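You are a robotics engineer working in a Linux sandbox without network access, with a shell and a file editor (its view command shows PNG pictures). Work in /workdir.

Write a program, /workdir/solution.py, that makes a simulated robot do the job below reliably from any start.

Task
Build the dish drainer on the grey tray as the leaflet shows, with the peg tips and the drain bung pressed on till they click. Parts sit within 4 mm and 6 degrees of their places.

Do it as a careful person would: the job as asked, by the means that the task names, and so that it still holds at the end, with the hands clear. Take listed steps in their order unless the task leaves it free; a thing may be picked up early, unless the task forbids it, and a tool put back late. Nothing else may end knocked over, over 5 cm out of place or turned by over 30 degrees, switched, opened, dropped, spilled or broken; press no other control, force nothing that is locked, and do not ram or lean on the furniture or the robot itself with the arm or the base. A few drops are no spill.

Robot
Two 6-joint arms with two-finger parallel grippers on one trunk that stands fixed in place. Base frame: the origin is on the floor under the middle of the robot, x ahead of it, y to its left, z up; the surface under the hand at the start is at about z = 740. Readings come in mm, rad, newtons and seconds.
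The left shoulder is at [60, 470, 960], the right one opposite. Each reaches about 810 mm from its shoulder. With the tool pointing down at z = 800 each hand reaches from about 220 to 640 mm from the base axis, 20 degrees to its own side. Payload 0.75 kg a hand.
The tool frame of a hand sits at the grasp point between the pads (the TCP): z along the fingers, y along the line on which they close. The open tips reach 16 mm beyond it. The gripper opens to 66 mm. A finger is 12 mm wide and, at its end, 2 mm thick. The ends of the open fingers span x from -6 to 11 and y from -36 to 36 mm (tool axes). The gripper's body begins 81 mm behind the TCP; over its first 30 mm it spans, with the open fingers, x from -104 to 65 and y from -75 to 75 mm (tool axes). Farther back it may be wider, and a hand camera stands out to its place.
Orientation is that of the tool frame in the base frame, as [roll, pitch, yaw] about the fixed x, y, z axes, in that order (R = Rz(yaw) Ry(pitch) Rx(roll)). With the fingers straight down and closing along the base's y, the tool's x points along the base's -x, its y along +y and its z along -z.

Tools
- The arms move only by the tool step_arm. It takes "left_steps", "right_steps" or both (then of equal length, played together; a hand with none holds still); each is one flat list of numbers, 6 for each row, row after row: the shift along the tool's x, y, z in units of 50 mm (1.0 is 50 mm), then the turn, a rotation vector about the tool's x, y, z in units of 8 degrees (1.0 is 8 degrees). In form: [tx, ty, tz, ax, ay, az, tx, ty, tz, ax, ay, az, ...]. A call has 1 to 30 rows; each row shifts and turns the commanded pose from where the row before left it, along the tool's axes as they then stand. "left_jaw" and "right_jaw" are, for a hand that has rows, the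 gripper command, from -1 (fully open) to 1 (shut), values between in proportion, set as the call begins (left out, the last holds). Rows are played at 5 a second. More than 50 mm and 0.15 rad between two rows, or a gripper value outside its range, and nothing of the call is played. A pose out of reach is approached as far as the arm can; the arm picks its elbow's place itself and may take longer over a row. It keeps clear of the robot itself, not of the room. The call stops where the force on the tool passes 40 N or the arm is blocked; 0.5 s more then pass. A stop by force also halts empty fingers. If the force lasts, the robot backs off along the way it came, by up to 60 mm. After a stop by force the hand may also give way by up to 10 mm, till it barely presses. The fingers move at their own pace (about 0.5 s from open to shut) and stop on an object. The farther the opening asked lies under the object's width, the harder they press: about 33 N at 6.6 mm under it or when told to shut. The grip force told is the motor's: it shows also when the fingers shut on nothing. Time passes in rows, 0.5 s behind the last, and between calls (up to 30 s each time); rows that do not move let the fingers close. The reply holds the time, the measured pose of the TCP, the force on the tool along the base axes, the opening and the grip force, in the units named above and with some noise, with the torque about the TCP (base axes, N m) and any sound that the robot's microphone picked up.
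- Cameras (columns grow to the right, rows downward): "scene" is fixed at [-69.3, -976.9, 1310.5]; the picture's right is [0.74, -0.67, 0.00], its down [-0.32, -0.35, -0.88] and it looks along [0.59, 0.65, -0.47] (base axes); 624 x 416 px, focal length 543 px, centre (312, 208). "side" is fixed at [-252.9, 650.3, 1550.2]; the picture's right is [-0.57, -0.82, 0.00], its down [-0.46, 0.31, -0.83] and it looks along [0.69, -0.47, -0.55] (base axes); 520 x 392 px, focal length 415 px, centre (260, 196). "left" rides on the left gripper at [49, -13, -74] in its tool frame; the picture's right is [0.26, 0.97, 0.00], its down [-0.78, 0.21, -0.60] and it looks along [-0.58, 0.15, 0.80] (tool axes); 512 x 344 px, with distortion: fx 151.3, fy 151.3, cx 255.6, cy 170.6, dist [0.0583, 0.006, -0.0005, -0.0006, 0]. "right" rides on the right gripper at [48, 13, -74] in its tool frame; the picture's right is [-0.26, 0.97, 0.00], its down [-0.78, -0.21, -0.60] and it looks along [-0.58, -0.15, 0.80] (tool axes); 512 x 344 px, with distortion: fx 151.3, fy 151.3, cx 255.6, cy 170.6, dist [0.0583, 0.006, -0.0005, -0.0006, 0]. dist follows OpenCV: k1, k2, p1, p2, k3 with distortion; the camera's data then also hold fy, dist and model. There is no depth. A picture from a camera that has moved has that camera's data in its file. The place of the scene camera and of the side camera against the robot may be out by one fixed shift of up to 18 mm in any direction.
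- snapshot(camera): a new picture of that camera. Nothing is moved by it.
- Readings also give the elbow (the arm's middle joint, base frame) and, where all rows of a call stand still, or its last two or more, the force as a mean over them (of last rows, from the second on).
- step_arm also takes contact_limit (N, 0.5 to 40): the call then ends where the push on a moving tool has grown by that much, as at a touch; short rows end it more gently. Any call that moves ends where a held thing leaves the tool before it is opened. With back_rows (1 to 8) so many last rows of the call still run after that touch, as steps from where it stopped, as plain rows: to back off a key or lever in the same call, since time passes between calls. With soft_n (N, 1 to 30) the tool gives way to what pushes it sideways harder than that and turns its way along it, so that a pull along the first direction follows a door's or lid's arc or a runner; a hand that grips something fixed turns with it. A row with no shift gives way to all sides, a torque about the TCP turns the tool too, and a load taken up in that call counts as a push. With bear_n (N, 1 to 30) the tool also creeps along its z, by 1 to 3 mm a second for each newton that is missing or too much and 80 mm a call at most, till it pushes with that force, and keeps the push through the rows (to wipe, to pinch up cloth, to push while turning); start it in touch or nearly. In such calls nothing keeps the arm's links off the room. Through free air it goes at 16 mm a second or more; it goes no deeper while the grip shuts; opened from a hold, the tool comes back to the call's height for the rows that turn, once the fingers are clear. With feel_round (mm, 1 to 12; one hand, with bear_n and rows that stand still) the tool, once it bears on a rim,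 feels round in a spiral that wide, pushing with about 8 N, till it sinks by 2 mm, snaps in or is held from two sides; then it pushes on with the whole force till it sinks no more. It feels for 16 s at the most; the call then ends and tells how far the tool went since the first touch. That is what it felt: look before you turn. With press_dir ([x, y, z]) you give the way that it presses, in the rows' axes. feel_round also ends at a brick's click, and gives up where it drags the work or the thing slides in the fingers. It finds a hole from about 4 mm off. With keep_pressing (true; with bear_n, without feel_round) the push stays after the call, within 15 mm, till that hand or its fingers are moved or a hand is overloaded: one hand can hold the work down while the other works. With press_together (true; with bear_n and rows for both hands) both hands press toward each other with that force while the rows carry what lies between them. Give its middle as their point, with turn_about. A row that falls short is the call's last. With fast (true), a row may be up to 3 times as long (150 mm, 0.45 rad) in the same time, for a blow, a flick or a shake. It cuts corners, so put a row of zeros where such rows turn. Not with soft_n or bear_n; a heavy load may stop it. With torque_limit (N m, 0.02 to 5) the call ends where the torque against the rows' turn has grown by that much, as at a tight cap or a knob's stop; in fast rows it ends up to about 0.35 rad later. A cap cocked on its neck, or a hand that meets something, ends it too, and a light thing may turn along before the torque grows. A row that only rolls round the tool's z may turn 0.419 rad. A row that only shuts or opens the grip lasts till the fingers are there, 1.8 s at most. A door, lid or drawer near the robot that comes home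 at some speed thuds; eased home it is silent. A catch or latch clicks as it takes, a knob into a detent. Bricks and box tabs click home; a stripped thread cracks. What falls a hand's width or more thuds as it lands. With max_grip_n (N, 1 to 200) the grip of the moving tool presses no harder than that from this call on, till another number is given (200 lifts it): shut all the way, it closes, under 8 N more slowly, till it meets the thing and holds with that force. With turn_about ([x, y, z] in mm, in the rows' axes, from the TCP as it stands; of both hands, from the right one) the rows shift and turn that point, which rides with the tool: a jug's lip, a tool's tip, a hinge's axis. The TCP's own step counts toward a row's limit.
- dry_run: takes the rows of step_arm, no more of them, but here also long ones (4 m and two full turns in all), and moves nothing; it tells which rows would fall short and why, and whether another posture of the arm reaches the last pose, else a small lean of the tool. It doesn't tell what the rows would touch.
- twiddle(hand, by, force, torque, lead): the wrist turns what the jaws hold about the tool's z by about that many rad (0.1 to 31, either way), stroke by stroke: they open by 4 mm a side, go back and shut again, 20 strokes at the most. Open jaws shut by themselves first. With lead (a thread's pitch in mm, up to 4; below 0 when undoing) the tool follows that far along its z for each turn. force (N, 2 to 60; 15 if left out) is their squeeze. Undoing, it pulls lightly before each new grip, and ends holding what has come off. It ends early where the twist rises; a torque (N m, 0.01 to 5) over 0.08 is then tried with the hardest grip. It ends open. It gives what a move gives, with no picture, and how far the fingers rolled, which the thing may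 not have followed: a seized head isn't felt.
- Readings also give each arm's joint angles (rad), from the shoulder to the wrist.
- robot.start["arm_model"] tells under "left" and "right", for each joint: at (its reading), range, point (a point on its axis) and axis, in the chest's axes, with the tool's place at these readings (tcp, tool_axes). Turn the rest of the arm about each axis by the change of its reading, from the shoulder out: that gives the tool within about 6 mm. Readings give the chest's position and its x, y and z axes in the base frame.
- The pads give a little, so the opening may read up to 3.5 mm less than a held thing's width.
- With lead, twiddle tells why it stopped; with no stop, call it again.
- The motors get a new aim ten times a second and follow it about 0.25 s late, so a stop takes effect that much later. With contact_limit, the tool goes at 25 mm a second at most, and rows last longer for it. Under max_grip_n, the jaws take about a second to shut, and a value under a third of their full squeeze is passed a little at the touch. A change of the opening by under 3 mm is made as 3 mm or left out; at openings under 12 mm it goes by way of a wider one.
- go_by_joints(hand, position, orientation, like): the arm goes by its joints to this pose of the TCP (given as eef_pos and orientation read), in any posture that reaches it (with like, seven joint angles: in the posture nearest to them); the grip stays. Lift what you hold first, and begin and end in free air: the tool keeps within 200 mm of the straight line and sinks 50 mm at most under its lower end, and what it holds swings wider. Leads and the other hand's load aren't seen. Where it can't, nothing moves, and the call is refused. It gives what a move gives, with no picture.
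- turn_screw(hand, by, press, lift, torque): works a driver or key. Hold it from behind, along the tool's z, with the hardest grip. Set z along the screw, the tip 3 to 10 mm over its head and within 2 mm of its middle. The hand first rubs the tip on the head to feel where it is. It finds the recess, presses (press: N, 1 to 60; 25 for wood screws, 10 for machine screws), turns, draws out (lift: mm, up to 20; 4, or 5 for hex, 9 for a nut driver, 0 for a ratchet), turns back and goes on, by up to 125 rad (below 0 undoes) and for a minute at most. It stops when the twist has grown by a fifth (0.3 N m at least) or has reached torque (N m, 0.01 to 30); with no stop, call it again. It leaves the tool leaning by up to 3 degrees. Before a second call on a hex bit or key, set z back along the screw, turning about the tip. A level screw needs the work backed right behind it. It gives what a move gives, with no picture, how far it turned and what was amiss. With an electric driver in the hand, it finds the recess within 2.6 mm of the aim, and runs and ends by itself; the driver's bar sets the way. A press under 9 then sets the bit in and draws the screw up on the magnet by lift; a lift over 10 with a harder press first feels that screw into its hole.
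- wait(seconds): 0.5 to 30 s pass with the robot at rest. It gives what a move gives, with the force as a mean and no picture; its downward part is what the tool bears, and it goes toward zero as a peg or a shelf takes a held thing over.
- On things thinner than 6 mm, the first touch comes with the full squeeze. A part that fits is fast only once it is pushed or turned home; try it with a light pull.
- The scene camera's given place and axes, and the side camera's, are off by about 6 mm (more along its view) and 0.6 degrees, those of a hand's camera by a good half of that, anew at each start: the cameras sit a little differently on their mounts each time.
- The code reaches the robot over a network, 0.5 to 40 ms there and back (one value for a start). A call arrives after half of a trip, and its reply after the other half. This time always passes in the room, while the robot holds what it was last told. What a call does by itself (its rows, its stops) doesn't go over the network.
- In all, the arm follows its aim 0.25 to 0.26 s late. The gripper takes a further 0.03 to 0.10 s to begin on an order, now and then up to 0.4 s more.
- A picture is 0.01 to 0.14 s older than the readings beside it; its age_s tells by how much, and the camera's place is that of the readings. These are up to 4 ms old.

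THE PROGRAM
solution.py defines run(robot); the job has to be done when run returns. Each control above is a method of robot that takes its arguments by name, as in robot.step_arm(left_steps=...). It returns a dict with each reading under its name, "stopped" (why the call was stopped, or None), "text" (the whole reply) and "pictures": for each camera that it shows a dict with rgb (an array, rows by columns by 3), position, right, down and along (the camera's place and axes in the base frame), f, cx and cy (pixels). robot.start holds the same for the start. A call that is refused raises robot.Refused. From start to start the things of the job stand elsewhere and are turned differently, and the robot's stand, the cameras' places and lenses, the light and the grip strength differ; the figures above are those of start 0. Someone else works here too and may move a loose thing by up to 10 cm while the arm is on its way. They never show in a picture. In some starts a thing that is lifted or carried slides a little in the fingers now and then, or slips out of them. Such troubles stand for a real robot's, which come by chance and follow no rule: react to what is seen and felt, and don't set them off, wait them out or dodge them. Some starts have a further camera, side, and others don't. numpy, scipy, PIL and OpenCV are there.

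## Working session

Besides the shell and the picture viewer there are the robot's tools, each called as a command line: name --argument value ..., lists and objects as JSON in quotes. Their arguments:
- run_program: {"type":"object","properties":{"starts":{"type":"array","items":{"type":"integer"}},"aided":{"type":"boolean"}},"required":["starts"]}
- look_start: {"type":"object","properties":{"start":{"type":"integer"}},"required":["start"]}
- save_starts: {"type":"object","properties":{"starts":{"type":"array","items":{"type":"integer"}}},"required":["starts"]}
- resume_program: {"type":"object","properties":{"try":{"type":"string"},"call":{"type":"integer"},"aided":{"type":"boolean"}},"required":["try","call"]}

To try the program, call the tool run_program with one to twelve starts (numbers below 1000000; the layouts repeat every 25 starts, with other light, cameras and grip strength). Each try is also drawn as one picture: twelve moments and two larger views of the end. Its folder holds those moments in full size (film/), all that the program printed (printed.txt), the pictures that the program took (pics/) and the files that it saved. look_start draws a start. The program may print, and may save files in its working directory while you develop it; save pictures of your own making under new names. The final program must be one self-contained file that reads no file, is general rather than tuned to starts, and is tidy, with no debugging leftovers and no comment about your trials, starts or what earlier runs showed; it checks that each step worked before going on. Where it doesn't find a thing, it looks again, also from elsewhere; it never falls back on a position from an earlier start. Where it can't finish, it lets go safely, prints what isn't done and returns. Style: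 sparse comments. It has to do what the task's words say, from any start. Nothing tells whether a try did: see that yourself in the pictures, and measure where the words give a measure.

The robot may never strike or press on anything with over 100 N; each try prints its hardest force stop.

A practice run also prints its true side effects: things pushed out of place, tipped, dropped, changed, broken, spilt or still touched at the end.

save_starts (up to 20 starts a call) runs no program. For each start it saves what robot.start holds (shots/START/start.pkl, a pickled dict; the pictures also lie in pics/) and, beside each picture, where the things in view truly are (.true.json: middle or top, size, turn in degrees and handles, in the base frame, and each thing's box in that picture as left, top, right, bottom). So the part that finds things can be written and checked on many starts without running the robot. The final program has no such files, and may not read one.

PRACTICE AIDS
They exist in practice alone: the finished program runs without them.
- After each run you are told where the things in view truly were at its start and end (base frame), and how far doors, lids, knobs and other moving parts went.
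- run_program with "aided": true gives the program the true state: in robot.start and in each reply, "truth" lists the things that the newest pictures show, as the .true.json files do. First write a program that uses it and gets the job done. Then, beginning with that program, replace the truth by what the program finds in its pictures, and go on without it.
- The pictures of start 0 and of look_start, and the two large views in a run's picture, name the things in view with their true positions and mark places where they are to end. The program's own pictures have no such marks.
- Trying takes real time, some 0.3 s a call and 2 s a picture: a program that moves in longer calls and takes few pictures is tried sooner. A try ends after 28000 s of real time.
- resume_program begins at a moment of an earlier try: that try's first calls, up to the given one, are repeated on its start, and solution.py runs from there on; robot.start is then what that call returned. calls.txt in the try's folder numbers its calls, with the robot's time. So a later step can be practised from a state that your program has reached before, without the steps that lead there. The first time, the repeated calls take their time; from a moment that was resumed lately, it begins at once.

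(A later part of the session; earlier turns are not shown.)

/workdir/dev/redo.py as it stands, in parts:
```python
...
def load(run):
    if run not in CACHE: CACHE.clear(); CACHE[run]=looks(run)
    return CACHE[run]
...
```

```bash
cd /workdir; cat dev/redo.py dev/ov2.py; grep -n "hoop\|HOOP" dev/src/b_shapes.py; sed -n 1,75p dev/src/b_shapes.py; python -c "
import json;d=json.load(open('shots/0/pics/000_scene.true.json'));print(json.dumps(d)[:1800])"; F=1 python dev/ov2.py 019_219:445r 019_219:447r 019_219:449r 019_223:299r 019_223:301r 019_223:303r
```

```text
"""world_at(run,n): the map as logged at the last look before call n (poses only); views_at: frozen views."""
from ov import *
CACHE={}
def load(run):
    if run not in CACHE: CACHE.clear(); CACHE[run]=looks(run)
    return CACHE[run]
def world_at(run,n):
    s,log,L=load(run)
    class R:
        start=s
        def snapshot(self,camera): return s
    w=Builder(R()); del w.things[4:]; st=L[max(k for k in L if k<=n)][2]
    for a in w.arms:
        d=st['arms'][a.hand]; a.errors=np.r_[d['bias'],np.zeros(6)]
        a.read([l[4] for l in log if l[0]=='call' and l[1]<=n and 'left_width' in l[4]][-1]); a.camera.local=inv(d['T'])@d['camera']
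    for (k,T,m,sh),lost in list(zip(st['things'],st['lost']))[4:]:
        if k in('bench','mat'): t=w.mat=Thing(w,'mat',None,T,[0]*6)
        else: t=Thing(w,k,w.mat,inv(w.mat.T)@T,[1,1,1,.01,.01,.01]); t.lost=lost
    if not w.parts('holder'): Thing(w,'holder',w.mat,pose(),[0]*6)
    w.holder,w.tray=w.parts('holder')[0],w.parts('tray')[0]
    for a in w.arms:
        d=st['arms'][a.hand]
        if d['held'] is not None: t=a.held=w.things[d['held']]; t.attach(a,inv(d['T'])@t.T,[1,1,1,.01,.01,.01])
    w.missing=set(); w.log=log
    return w
def views_at(run,ns,w,freeze=False):
    L=load(run)[2]; out=[]
    for n in ns:
        pic,hand,st,_=L[n]; v=View(decode(pic),Fixture(w.mat,st['arms'][hand]['camera'])); v.size=np.array([512,344]); i=0 if hand=='left' else 2
        v.fingers=[SimpleNamespace(kind=k,T=T,margin=1.5,shape=SHAPES[k]) for k,T,_,_ in st['things'][i:i+2]]; out.append(w.freeze(v) if freeze else v)
    return out
def crop(w,v,t,r=40,size=200,dots=True):
    u=np.clip(v.project(carry(inv(v.camera.T),middle(t))).astype(int),r,v.size-r-1)
    return cv2.resize(overlay(w,v,3,[t] if dots else [w.mat],(u[0]-r,u[1]-r,u[0]+r,u[1]+r)),(size,size),interpolation=cv2.INTER_AREA)
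import sys; sys.path.insert(0,'/workdir/dev')
from ov import *
ims=[];lab=[]
for a in sys.argv[1:]:
    r,n=a.split(':'); s,log,L=looks(glob.glob('runs/'+r.replace('_','_start'))[0]); d=not n.endswith('r'); n=max(k for k in L if k<=int(n.rstrip('r')))
    ims.append(draw(*L[n][:3],z=2,crop=(0,0,512,230) if os.environ.get("F") else (70,0,440,210),dots=d)); lab.append(a)
sheet(ims,2,'dev/v/a.png',labels=lab)
89:# The kit's measures. Places on the tray are from its middle, those on the bench from the middle of the packed hoops.
91:HOOP_RAIL_SEATS, PEG_RAIL_SEAT = np.array([(-36, -76, FLOOR), (-36, 20, FLOOR)]), np.array([0, 80, FLOOR])
93:HOOP_RAIL_PINS, PEG_RAIL_PINS = (-104, 104), (-118, 118)
94:HOOP_HOLES, PEG_HOLES = range(-85, 86, 34), (-85, 0, 85)
95:HOOP_HALF, HOOP_TOP, HOOP_BEND, WIRE = 48, 88, 23.3, 3
98:HOOP_SLOTS = [pose((0, y, 4)) for y in HOOP_HOLES]
106:    pins = [seat + EX * x for x in HOOP_RAIL_PINS for seat in HOOP_RAIL_SEATS] + [PEG_RAIL_SEAT + EX * x for x in PEG_RAIL_PINS]
139:        for x, y in itertools.product((-HOOP_HALF, HOOP_HALF), HOOP_HOLES):
146:def hoop_shape():
148:    bend = [(HOOP_HALF - HOOP_BEND * (1 - np.cos(a)), HOOP_TOP - HOOP_BEND * (1 - np.sin(a))) for a in np.linspace(0, np.pi / 2, 5)]
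149:    half = [(HOOP_HALF, 2)] + bend
153:    for x in (-HOOP_HALF, HOOP_HALF):
215:        'tray': tray_shape(), 'hoop': hoop_shape(), 'peg': peg, 'cup': cup, 'tip': tip, 'bung': bung,
216:        'hoop rail': rail_shape(PALE, 230, 22, 22, HOOP_HOLES, 3.2, HOOP_RAIL_PINS),
FULL = 2 * np.pi
ANY, BRIGHT, DARK, WARM, PALE, COOL, GREEN, RED, LIT = range(9)
TINTS = np.array([[0, 0, 0], [1, 1, 1], [-1, -1, -1], [3, 1, -4], [4, 2.5, -1.5], [-1, -2, 3], [-3, 3, 0], [3, -3, 0]], np.float32) / 3


class Shape:
    """The edges of a thing that show in a picture, and the solids that hide what lies behind it.

    A mark is a point on an edge: place, direction, the two faces' normals, radius (on a rod's outline),
    length, and how the inside differs in colour across a crease and across the outline (LIT: the upper face is brighter).
    """

    def __init__(self, tint):
        self.tint, self.marks, self.rods = tint, np.zeros((0, 16)), np.zeros((0, 7))
        self.hulls, self.corners, self.probes, self.blanks = [], [], np.zeros((0, 4)), []

    @property
    def middle(self):
        return (self.probes[:, :3].min(0) + self.probes[:, :3].max(0)) / 2

    @property
    def size(self):
        return np.ptp(self.probes[:, :3], axis=0).max()

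    def probe(self, a, b, radius, spacing):
        """Balls along a line, by which the thing's distance from others is taken."""
        points = np.linspace(a, b, int(norm(b - a) / spacing) + 2)
        self.probes = np.unique(np.vstack([self.probes, np.c_[points, np.full(len(points), radius)].round(2)]), axis=0)

    def mark(self, points, along, face, other, radius, length, crease, outline):
        columns = [np.broadcast_to(v, points.shape) for v in (points, along, face, other)]
        rest = np.tile([radius, length, crease, self.tint if outline is None else outline], (len(points), 1))
        self.marks = np.vstack([self.marks, np.hstack(columns + [rest])])

    def line(self, a, b, face, other, count, crease=ANY, outline=None):
        a, b = np.array(a, float), np.array(b, float)
        along = unit(np.cross(face, other))
        share = (np.arange(count)[:, None] + 0.5) / count
        self.mark(a + (b - a) * share, along, face, other, 0, norm(b - a) / count, crease, outline)

    def ring(self, centre, radius, count, up=1, wall=1, crease=BRIGHT, outline=None, arc=(0, 2 * np.pi)):
        """A round edge of a face that looks up or down; its wall looks outward (1) or inward (-1)."""
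        angle = arc[0] + (np.arange(count) + 0.5) / count * (arc[1] - arc[0])
        out = np.c_[np.cos(angle), np.sin(angle), np.zeros(count)]
        other = out if wall > 0 else EZ * up
        self.mark(centre + radius * out, np.cross(EZ * up, out * wall), EZ * up, other, 0,
                  radius * (arc[1] - arc[0]) / count, crease, outline)

    def rod(self, a, b, radius, count, outline=None):
        a, b = np.array(a, float), np.array(b, float)
        self.rods = np.vstack([self.rods, np.r_[a, b, radius]])
        if radius < 6.5 and norm(b - a) > 8:
            self.probe(a + unit(b - a) * radius, b - unit(b - a) * radius, radius, 5)
        else:
            for angle in np.linspace(0, FULL, int(radius / 2) + 5, endpoint=False):
                out = radius * np.array([np.cos(angle), np.sin(angle), 0])
                self.probe(a + out, b + out, 0, 20)
        for side in (1, -1) if count else ():
            points = a + (b - a) * (np.arange(count)[:, None] + 0.5) / count
            self.mark(points, side * unit(b - a), 0, 0, radius, norm(b - a) / count, ANY, outline)

    def hull(self, corners, spacing=20):
        corners = np.array(corners, float)
        planes = np.unique(ConvexHull(corners).equations.round(4), axis=0)
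        self.corners.append(corners)
        self.hulls.append(planes)
        touching = np.abs(corners @ planes[:, :3].T + planes[:, 3]) < 0.05
        for i, j in itertools.combinations(range(len(corners)), 2):
            if (touching[i] & touching[j]).sum() > 1:
                self.probe(corners[i], corners[j], 0, spacing)

    def box(self, low, high, counts):
        self.hull(list(itertools.product(*zip(low, high))))
        for (i, j, k), si, sj in itertools.product(((2, 1, 0), (2, 0, 1), (0, 1, 2)), (0, 1), (0, 1)):
            a = np.array(low, float)
{"time_s": 0.0, "things": [{"name": "drainer tray", "centre": [470.0, -260.0, 761.0], "size": [320.0, 220.0, 22.0], "yaw": -90.0, "tilt": 0, "foot_top_z": [750.0, 772.0], "box": [176, 192, 361, 299]}, {"name": "hoop rail", "centre": [470.0, -465.0, 761.0], "size": [230.0, 22.0, 22.0], "yaw": 0.0, "tilt": 0, "foot_top_z": [750.0, 772.0], "box": [282, 251, 390, 321]}, {"name": "hoop rail", "centre": [470.0, -521.0, 761.0], "size": [230.0, 22.0, 22.0], "yaw": 0.0, "tilt": 0, "foot_top_z": [750.0, 772.0], "box": [306, 264, 415, 340]}, {"name": "peg rail", "centre": [470.0, -579.0, 762.0], "size": [260.0, 26.0, 24.0], "yaw": 0.0, "tilt": 0, "foot_top_z": [750.0, 774.0], "box": [324, 274, 449, 366]}, {"name": "plate hoop", "centre": [556.0, 135.0, 800.0], "size": [6.0, 103.0, 91.0], "yaw": -90.0, "tilt": 0, "foot_top_z": [754.0, 845.0], "box": [175, 130, 213, 156]}, {"name": "plate hoop", "centre": [556.0, 101.0, 800.0], "size": [6.0, 103.0, 91.0], "yaw": -90.0, "tilt": 0, "foot_top_z": [754.0, 845.0], "box": [182, 133, 220, 170]}, {"name": "plate hoop", "centre": [556.0, 67.0, 800.0], "size": [6.0, 103.0, 91.0], "yaw": -90.0, "tilt": 0, "foot_top_z": [754.0, 845.0], "box": [190, 137, 228, 174]}, {"name": "plate hoop",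 "centre": [556.0, 33.0, 800.0], "size": [6.0, 103.0, 91.0], "yaw": -90.0, "tilt": 0, "foot_top_z": [754.0, 845.0], "box": [198, 141, 236, 179]}, {"name": "plate hoop", "centre": [556.0, -1.0, 800.0], "size": [6.0, 103.0, 91.0], "yaw": -90.0, "tilt": 0, "foot_top_z": [754.0, 845.0], "box": [206, 145, 245, 184]}, {"name": "plate hoop", "centre": [556.0, -35.0, 800.0], "size": [6.0, 103.0, 91.0], "yaw": -90.0, "tilt": 0, "foot_top_z": [754.0, 845.0], "box": [214, 149, 253, 189]}, {"name": "glass peg", "centre": [430.0, 115.0, 813.0], "size": [12.0, 12.0, 118.0], "
```

View /workdir/dev/v/a.png

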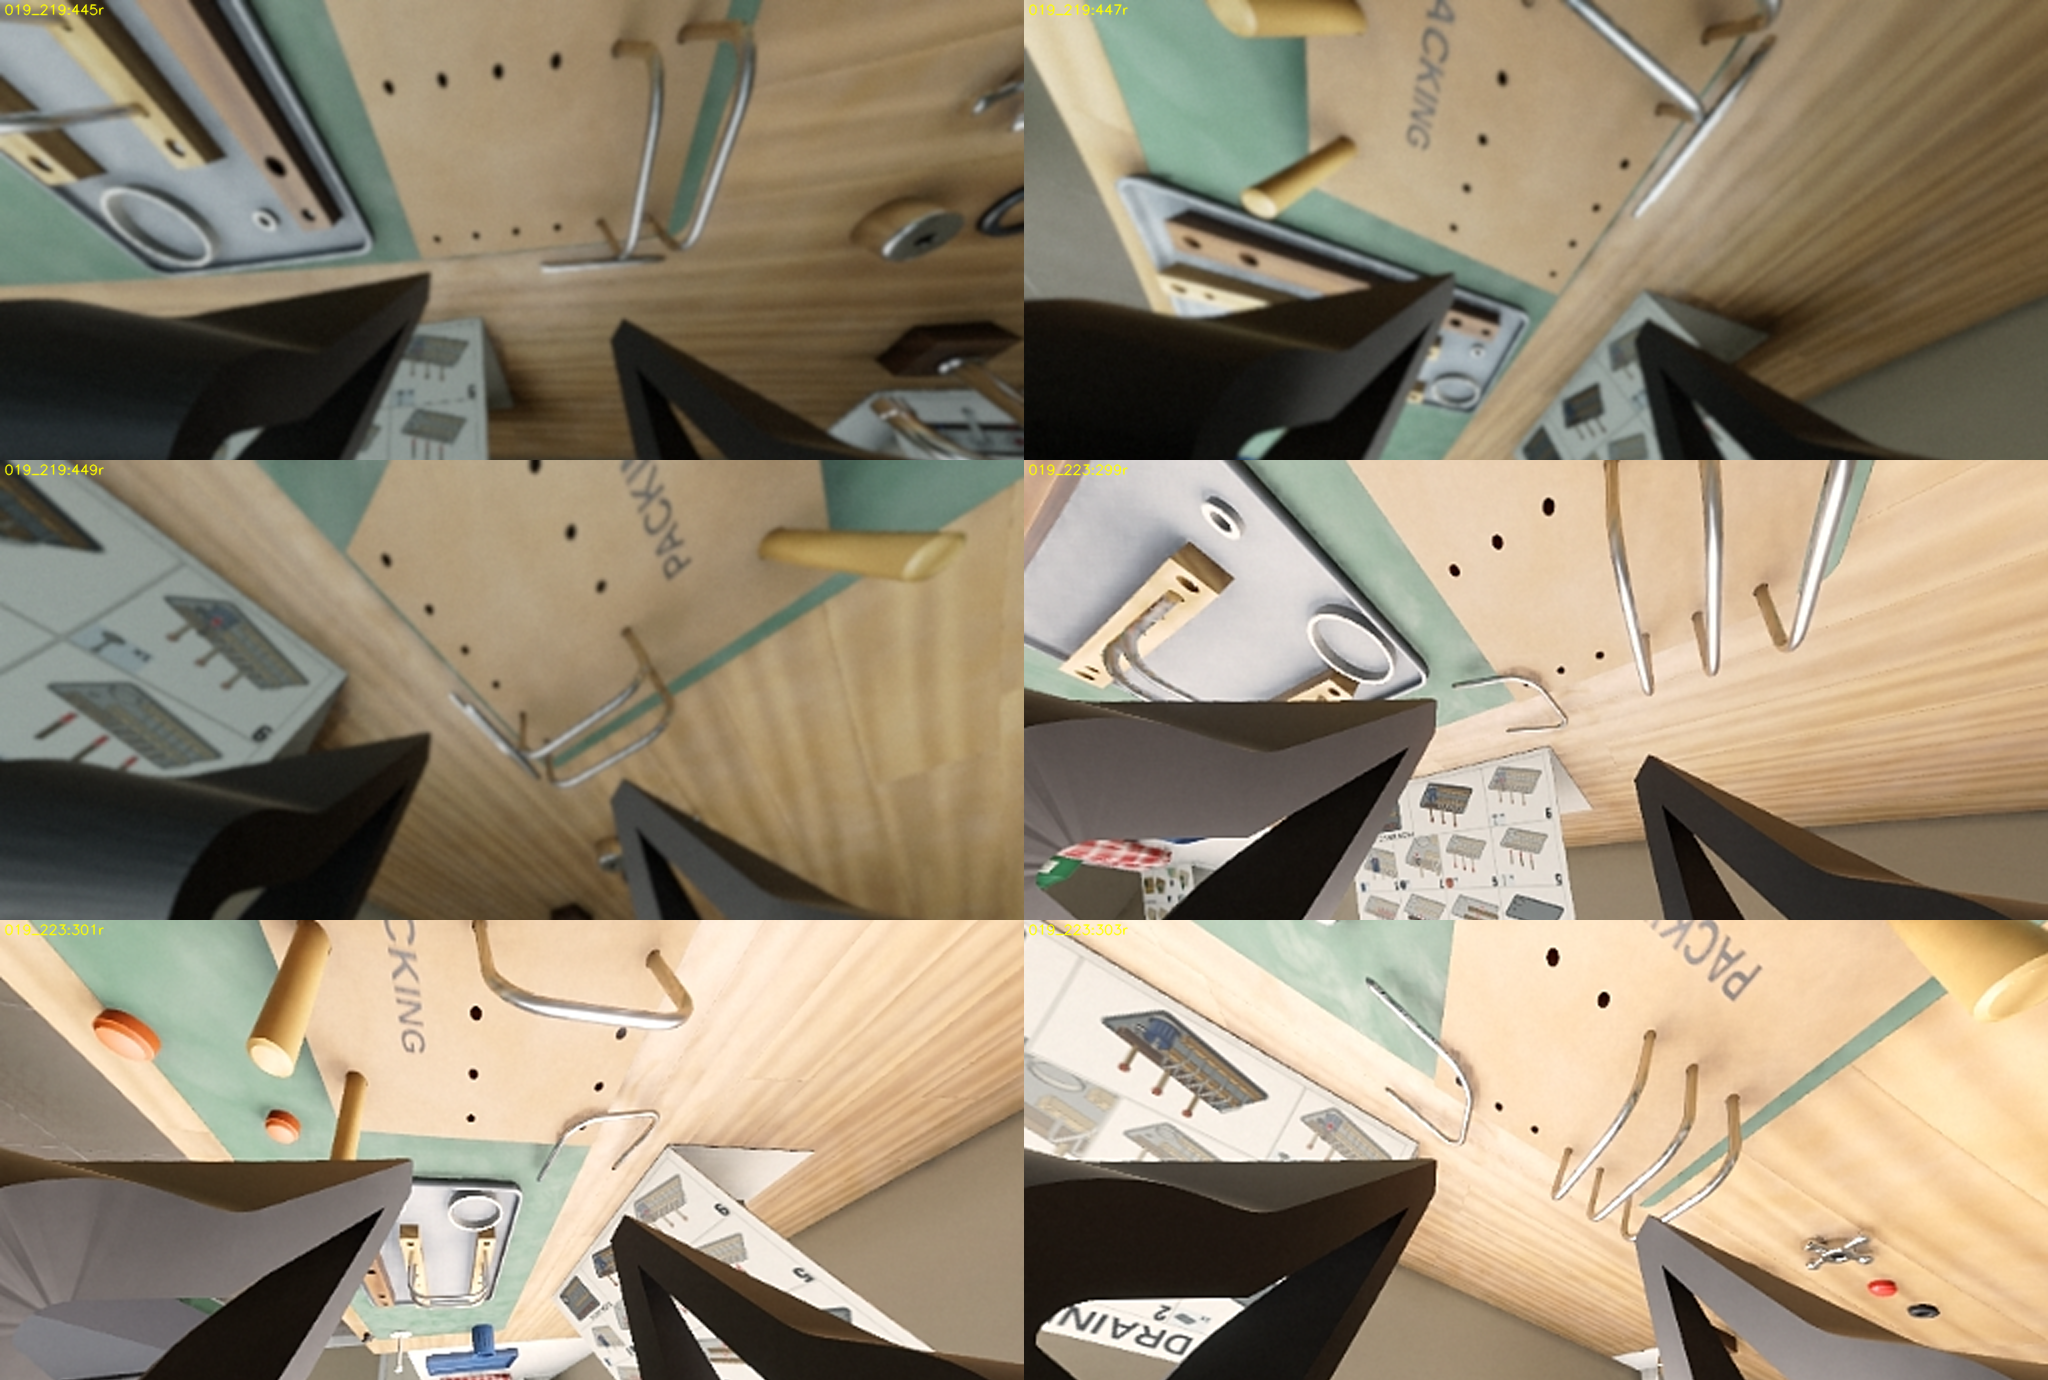

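```bash
cd /workdir; sed -n 86,244p dev/src/b_shapes.py; cat dev/src/a_math.py | sed -n 1,84p
```

```text
            self.line(corners[i] + out * radius, corners[(i + 1) % 4] + out * radius, EZ, out, counts[i % 2], **style)


# The kit's measures. Places on the tray are from its middle, those on the bench from the middle of the packed hoops.
FLOOR, TRAY_HALF = 5.0, np.array([160, 110])
HOOP_RAIL_SEATS, PEG_RAIL_SEAT = np.array([(-36, -76, FLOOR), (-36, 20, FLOOR)]), np.array([0, 80, FLOOR])
CUP_SEAT, BUNG_SEAT = np.array([118, -58, FLOOR]), np.array([122, 28, FLOOR])
HOOP_RAIL_PINS, PEG_RAIL_PINS = (-104, 104), (-118, 118)
HOOP_HOLES, PEG_HOLES = range(-85, 86, 34), (-85, 0, 85)
HOOP_HALF, HOOP_TOP, HOOP_BEND, WIRE = 48, 88, 23.3, 3
MAT_LOW, MAT_HIGH = (-250.3, -749), (77.5, 129.5)
HOLDER_LOW, HOLDER_HIGH, HOLDER_Z = (-147.4, -104), (64.8, 104), 22
HOOP_SLOTS = [pose((0, y, 4)) for y in HOOP_HOLES]
PEG_SLOTS = [pose((-126, y, 4)) for y in (-65, 0, 65)]


def tray_shape():
    s = Shape(COOL)
    s.rounded(-TRAY_HALF, TRAY_HALF, 17.4, 15, (50, 34), crease=BRIGHT)
    s.hull(list(itertools.product((-156, 156), (-106, 106), (0, FLOOR))))
    pins = [seat + EX * x for x in HOOP_RAIL_PINS for seat in HOOP_RAIL_SEATS] + [PEG_RAIL_SEAT + EX * x for x in PEG_RAIL_PINS]
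    for pin in pins:
        s.rod(pin, pin + EZ * 12, 4.2, 5, ANY)
        s.ring(pin + EZ * 17, 3, 10, outline=BRIGHT)
    s.ring(CUP_SEAT + EZ * 13, 32.2, 60, outline=BRIGHT)
    s.ring(CUP_SEAT + EZ * 13, 28.7, 56, wall=-1)
    s.ring(BUNG_SEAT + EZ * 8.3, 8, 20, outline=BRIGHT)
    s.ring(BUNG_SEAT + EZ * 8.3, 4, 12, wall=-1)
    s.probes = np.vstack([s.probes, s.marks[:, :4] * [1, 1, 1, 0]])
    return s


def rail_shape(tint, length, width, height, holes, bore, pins):
    s = Shape(tint)
    s.box((-length / 2, -width / 2, 0), (length / 2, width / 2, height), (50, 5, 4))
    for x, radius in [(x, bore) for x in holes] + [(x, 4.63) for x in pins]:
        s.ring((x, 0, height), radius, 14, wall=-1)
    patch = np.vstack([np.zeros(3), (width / 2 - 3.5) * pose(turn=np.outer(range(8), EZ * FULL / 8))[:, :3, 0]])
    for quarter, x, y in itertools.product(range(4), np.arange(9 - length / 2, length / 2 - 8, 2), (-1.5, 1.5)):
        if quarter % 2 or np.abs(np.r_[holes, pins] - x).min() > 9:
            s.blanks.append(carry(pose(EZ * height / 2, EX * quarter * FULL / 4), patch + (x, y, (height, width)[quarter % 2] / 2)))
    s.blanks = np.array(s.blanks)
    return s


def bench_shape(mat, holder):
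    """The green mat, the packing block on it, or both."""
    s = Shape(PALE)
    if mat:
        s.rounded(MAT_LOW, MAT_HIGH, 15, 0, (55, 145), crease=BRIGHT, outline=GREEN)
    if holder:
        s.box((*HOLDER_LOW, 0), (*HOLDER_HIGH, HOLDER_Z), (40, 40, 4))
    if holder and not mat:
        for x, y in itertools.product((-HOOP_HALF, HOOP_HALF), HOOP_HOLES):
            s.ring((x, y, HOLDER_Z), 3.3, 10, wall=-1)
        for slot in PEG_SLOTS:
            s.ring((*slot[:2, 3], HOLDER_Z), 6.3, 16, wall=-1)
    return s


def hoop_shape():
    s = Shape(ANY)
    bend = [(HOOP_HALF - HOOP_BEND * (1 - np.cos(a)), HOOP_TOP - HOOP_BEND * (1 - np.sin(a))) for a in np.linspace(0, np.pi / 2, 5)]
    half = [(HOOP_HALF, 2)] + bend
    path = half + [(-x, z) for x, z in half[::-1]]
    for (x0, z0), (x1, z1) in zip(path, path[1:]):
        s.rod((x0, 0, z0), (x1, 0, z1), WIRE, 24 if np.hypot(x1 - x0, z1 - z0) > 20 else 4)
    for x in (-HOOP_HALF, HOOP_HALF):
        s.ring((x, 0, 0.6), 1.9, 8, up=-1, crease=ANY)
        s.probe(np.array([x, 0, 3]), np.array([x, 0, 4]), WIRE, 5)
    return s


def stack_shape(tint, *steps):
    """A round thing from its steps: bottom, top, and the radius at each of the two."""
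    s = Shape(tint)
    for z0, z1, r0, r1 in steps:
        count, inner = int(r0 * 1.2) + 16, ANY if z0 else None
        s.rod((0, 0, z0), (0, 0, z1), (r0 + r1) / 2, int((z1 - z0) / 3) + 1, inner)
        s.ring((0, 0, z0), r0, count, up=-1, crease=LIT, outline=inner)
        s.ring((0, 0, z1), r1, count, crease=LIT, outline=inner)
    return s


def finger_shape(side):
    """From the pad's plane; it looks toward -y if side is 1."""
    s, flip = Shape(DARK), np.array([1, side, 1])
    tip, heel, back, knee = np.array([(4.7, 0, 16.4), (-4.7, 0, 14.7), (-29.4, 7.6, -60), (16.8, 24.3, -38)]) * flip
    thick = EY * side * 2.3
    s.hull([tip, heel, back, knee, tip + thick, heel + thick, flip * (18.7, 5.7, -40), flip * (-20, 25, -60)])
    s.hull([flip * (x, y, z) for x, z in ((18.7, -39), (25, -44), (27.5, -51), (25, -58), (19.5, -61), (-19, -60)) for y in (6, 24)])
    s.hull([flip * c for c in itertools.product((-20, 19.5), (7, 25), (-81, -60))])
    for a, b, out, count in ((tip + thick, blend_points(tip + thick, knee, 0.55), EY * side + EX, 16), (tip, heel, EZ, 4),
                             (heel, blend_points(heel, back, 0.85), -EX - EY * side, 20)):
        eye = np.array([48, -side * 20, -74]) - a
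        along = unit(b - a) * np.sign(np.cross(b - a, eye) @ out)
        s.mark(a + (b - a) * (np.arange(count)[:, None] + 0.5) / count, along, unit(eye), unit(eye), 0, norm(b - a) / count, DARK, DARK)
    return s


def blocks_shape(spacing, *blocks):
    s = Shape(ANY)
    for spans in blocks:
        s.hull(list(itertools.product(*spans)), spacing)
    return s


def room_shape():
    """The table, the mat and the leaflet."""
    s = blocks_shape(1e4, ((-330, 600), (-1200, 1200), (-60, TABLE_Z - MAT_Z)), (*zip(MAT_LOW, MAT_HIGH), (-20, 0)))
    s.hull([(x, y, z) for x, z in ((115, -10), (400, -10), (255, 280), (400, 280)) for y in (-480, 50)], 1e4)
    return s


def blend_points(a, b, share):
    return a + (b - a) * share


def make_shapes():
    cup = stack_shape(COOL, (0, 72, 28, 28))
    cup.ring((0, 0, 72), 25, 40, wall=-1)
    tip = stack_shape(RED, (0, 11.4, 10, 10), (11.4, 16, 10, 8))
    tip.ring((0, 0, 0), 6.3, 20, up=-1, wall=-1)
    bung = stack_shape(DARK, (0, 11, 12, 12), (11, 21.2, 5.9, 5.9))
    bung.ring((0, 0, 0), 8.3, 20, up=-1, wall=-1)
    peg = stack_shape(ANY, (0, 117.3, 6, 6))
    peg.marks[peg.marks[:, 2] == 0, 15] = WARM
    return {
        'bench': bench_shape(True, True), 'mat': bench_shape(True, False), 'holder': bench_shape(False, True),
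        'tray': tray_shape(), 'hoop': hoop_shape(), 'peg': peg, 'cup': cup, 'tip': tip, 'bung': bung,
        'hoop rail': rail_shape(PALE, 230, 22, 22, HOOP_HOLES, 3.2, HOOP_RAIL_PINS),
        'peg rail': rail_shape(WARM, 260, 26, 24, PEG_HOLES, 6.2, PEG_RAIL_PINS),
        'strainer': stack_shape(ANY, (0, 4, 24, 24), (4, 78.7, 3.9, 3.9), (78.7, 87.6, 8.1, 8.1)),
        'finger+': finger_shape(1), 'finger-': finger_shape(-1), 'room': room_shape(),
        'rim': blocks_shape(1e4, *[((-160, 160), (105 * side, 110 * side), (0, 15)) for side in (1, -1)],
                            *[((155 * side, 160 * side), (-110, 110), (0, 15)) for side in (1, -1)]),
        'stand': blocks_shape(1e4, ((-200, 195), (-660, 660), (600, 840))),
        'forearm': blocks_shape(40, ((-42, 42), (-45, 45), (-30, 300))),
        'palm': blocks_shape(25, ((-36, 27), (-78, 78), (-120, -79)), ((-110, -30), (-28, 28), (-160, -100)),
                             ((20, 68), (-32, 32), (-100, -65)), ((-42, 42), (-45, 45), (-245, -120)))}


SHAPES = make_shapes()


def squeezed(kind, share):
    """The shape of a soft round thing that is pressed along y to that share of its width."""
    shape = copy.deepcopy(SHAPES[kind])
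    shape.marks[:, [1, 4, 12]] *= share
    shape.rods[:, 6] *= share
    return shape


def placed(kind, T, margin=0):
    return SimpleNamespace(T=T, shape=SHAPES[kind], margin=margin)


def hand_parts(opening, T=np.eye(4), margin=0):
    return [placed(kind, T @ pose(EY * side * opening / 2), margin) for kind, side in (('palm', 0), ('finger+', 1), ('finger-', -1))]
"""Builds the dish drainer: rails, hoops, pegs, tips, bung, cup and strainer, in the leaflet's order.

The hand cameras are matched against models of the parts. One filter keeps the poses of all things
and the errors of both arms, so every grasp and fit is aimed by what the last picture showed.
Lengths are in mm and angles in rad.
"""
import collections
import contextlib
import copy
import functools
import itertools
from types import SimpleNamespace

import cv2
import numpy as np
from scipy.spatial import ConvexHull
from scipy.spatial.transform import Rotation

EX, EY, EZ = np.eye(3)
DEG = np.pi / 180
TABLE_Z, MAT_Z = 740.0, 750.0
inv = np.linalg.inv


def dot(a, b):
    return np.einsum('...i,...i->...', a, b)


def norm(v):
    return np.sqrt(dot(v, v))


def unit(v):
    return v / np.maximum(norm(v), 1e-9)[..., None]


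def cross(a, b):
    return a[..., [1, 2, 0]] * b[..., [2, 0, 1]] - a[..., [2, 0, 1]] * b[..., [1, 2, 0]]


def pose(p=(0, 0, 0), turn=(0, 0, 0)):
    """Poses from positions and rotation vectors, single or stacked."""
    p, turn = np.asarray(p, float), np.array(turn, float)
    T = np.zeros(max(p.shape[:-1], turn.shape[:-1]) + (4, 4))
    T[..., :3, :3] = cv2.Rodrigues(turn)[0] if turn.ndim == 1 else Rotation.from_rotvec(turn).as_matrix()
    T[..., :3, 3] = p
    T[..., 3, 3] = 1
    return T


def from_axes(p, *axes):
    T = pose(p)
    u, _, v = np.linalg.svd(np.column_stack(axes))
    T[:3, :3] = u @ v
    return T


def spin(turn, about=(0, 0, 0)):
    T = pose(about, turn)
    T[..., :3, 3] -= T[..., :3, :3] @ about
    return T


def rotvec(T):
    return Rotation.from_matrix(T[..., :3, :3]).as_rotvec()


def carry(T, points):
    return points @ np.swapaxes(T[..., :3, :3], -1, -2) + (T[..., None, :3, 3] if T.ndim > 2 else T[:3, 3])


def offset(a, b):
    """The shift and the turn that lead from pose a to pose b."""
    return b[:3, 3] - a[:3, 3], rotvec(b @ inv(a))


def blend(a, b, share):
    shift, turn = offset(a, b)
    return pose(shift * share) @ spin(turn * share, a[:3, 3]) @ a


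def screw(axes, through):
    """Twists (velocity at the origin, then spin) of unit turns about the axes, as columns."""
    return np.vstack([cross(through, axes).T, axes.T])
```

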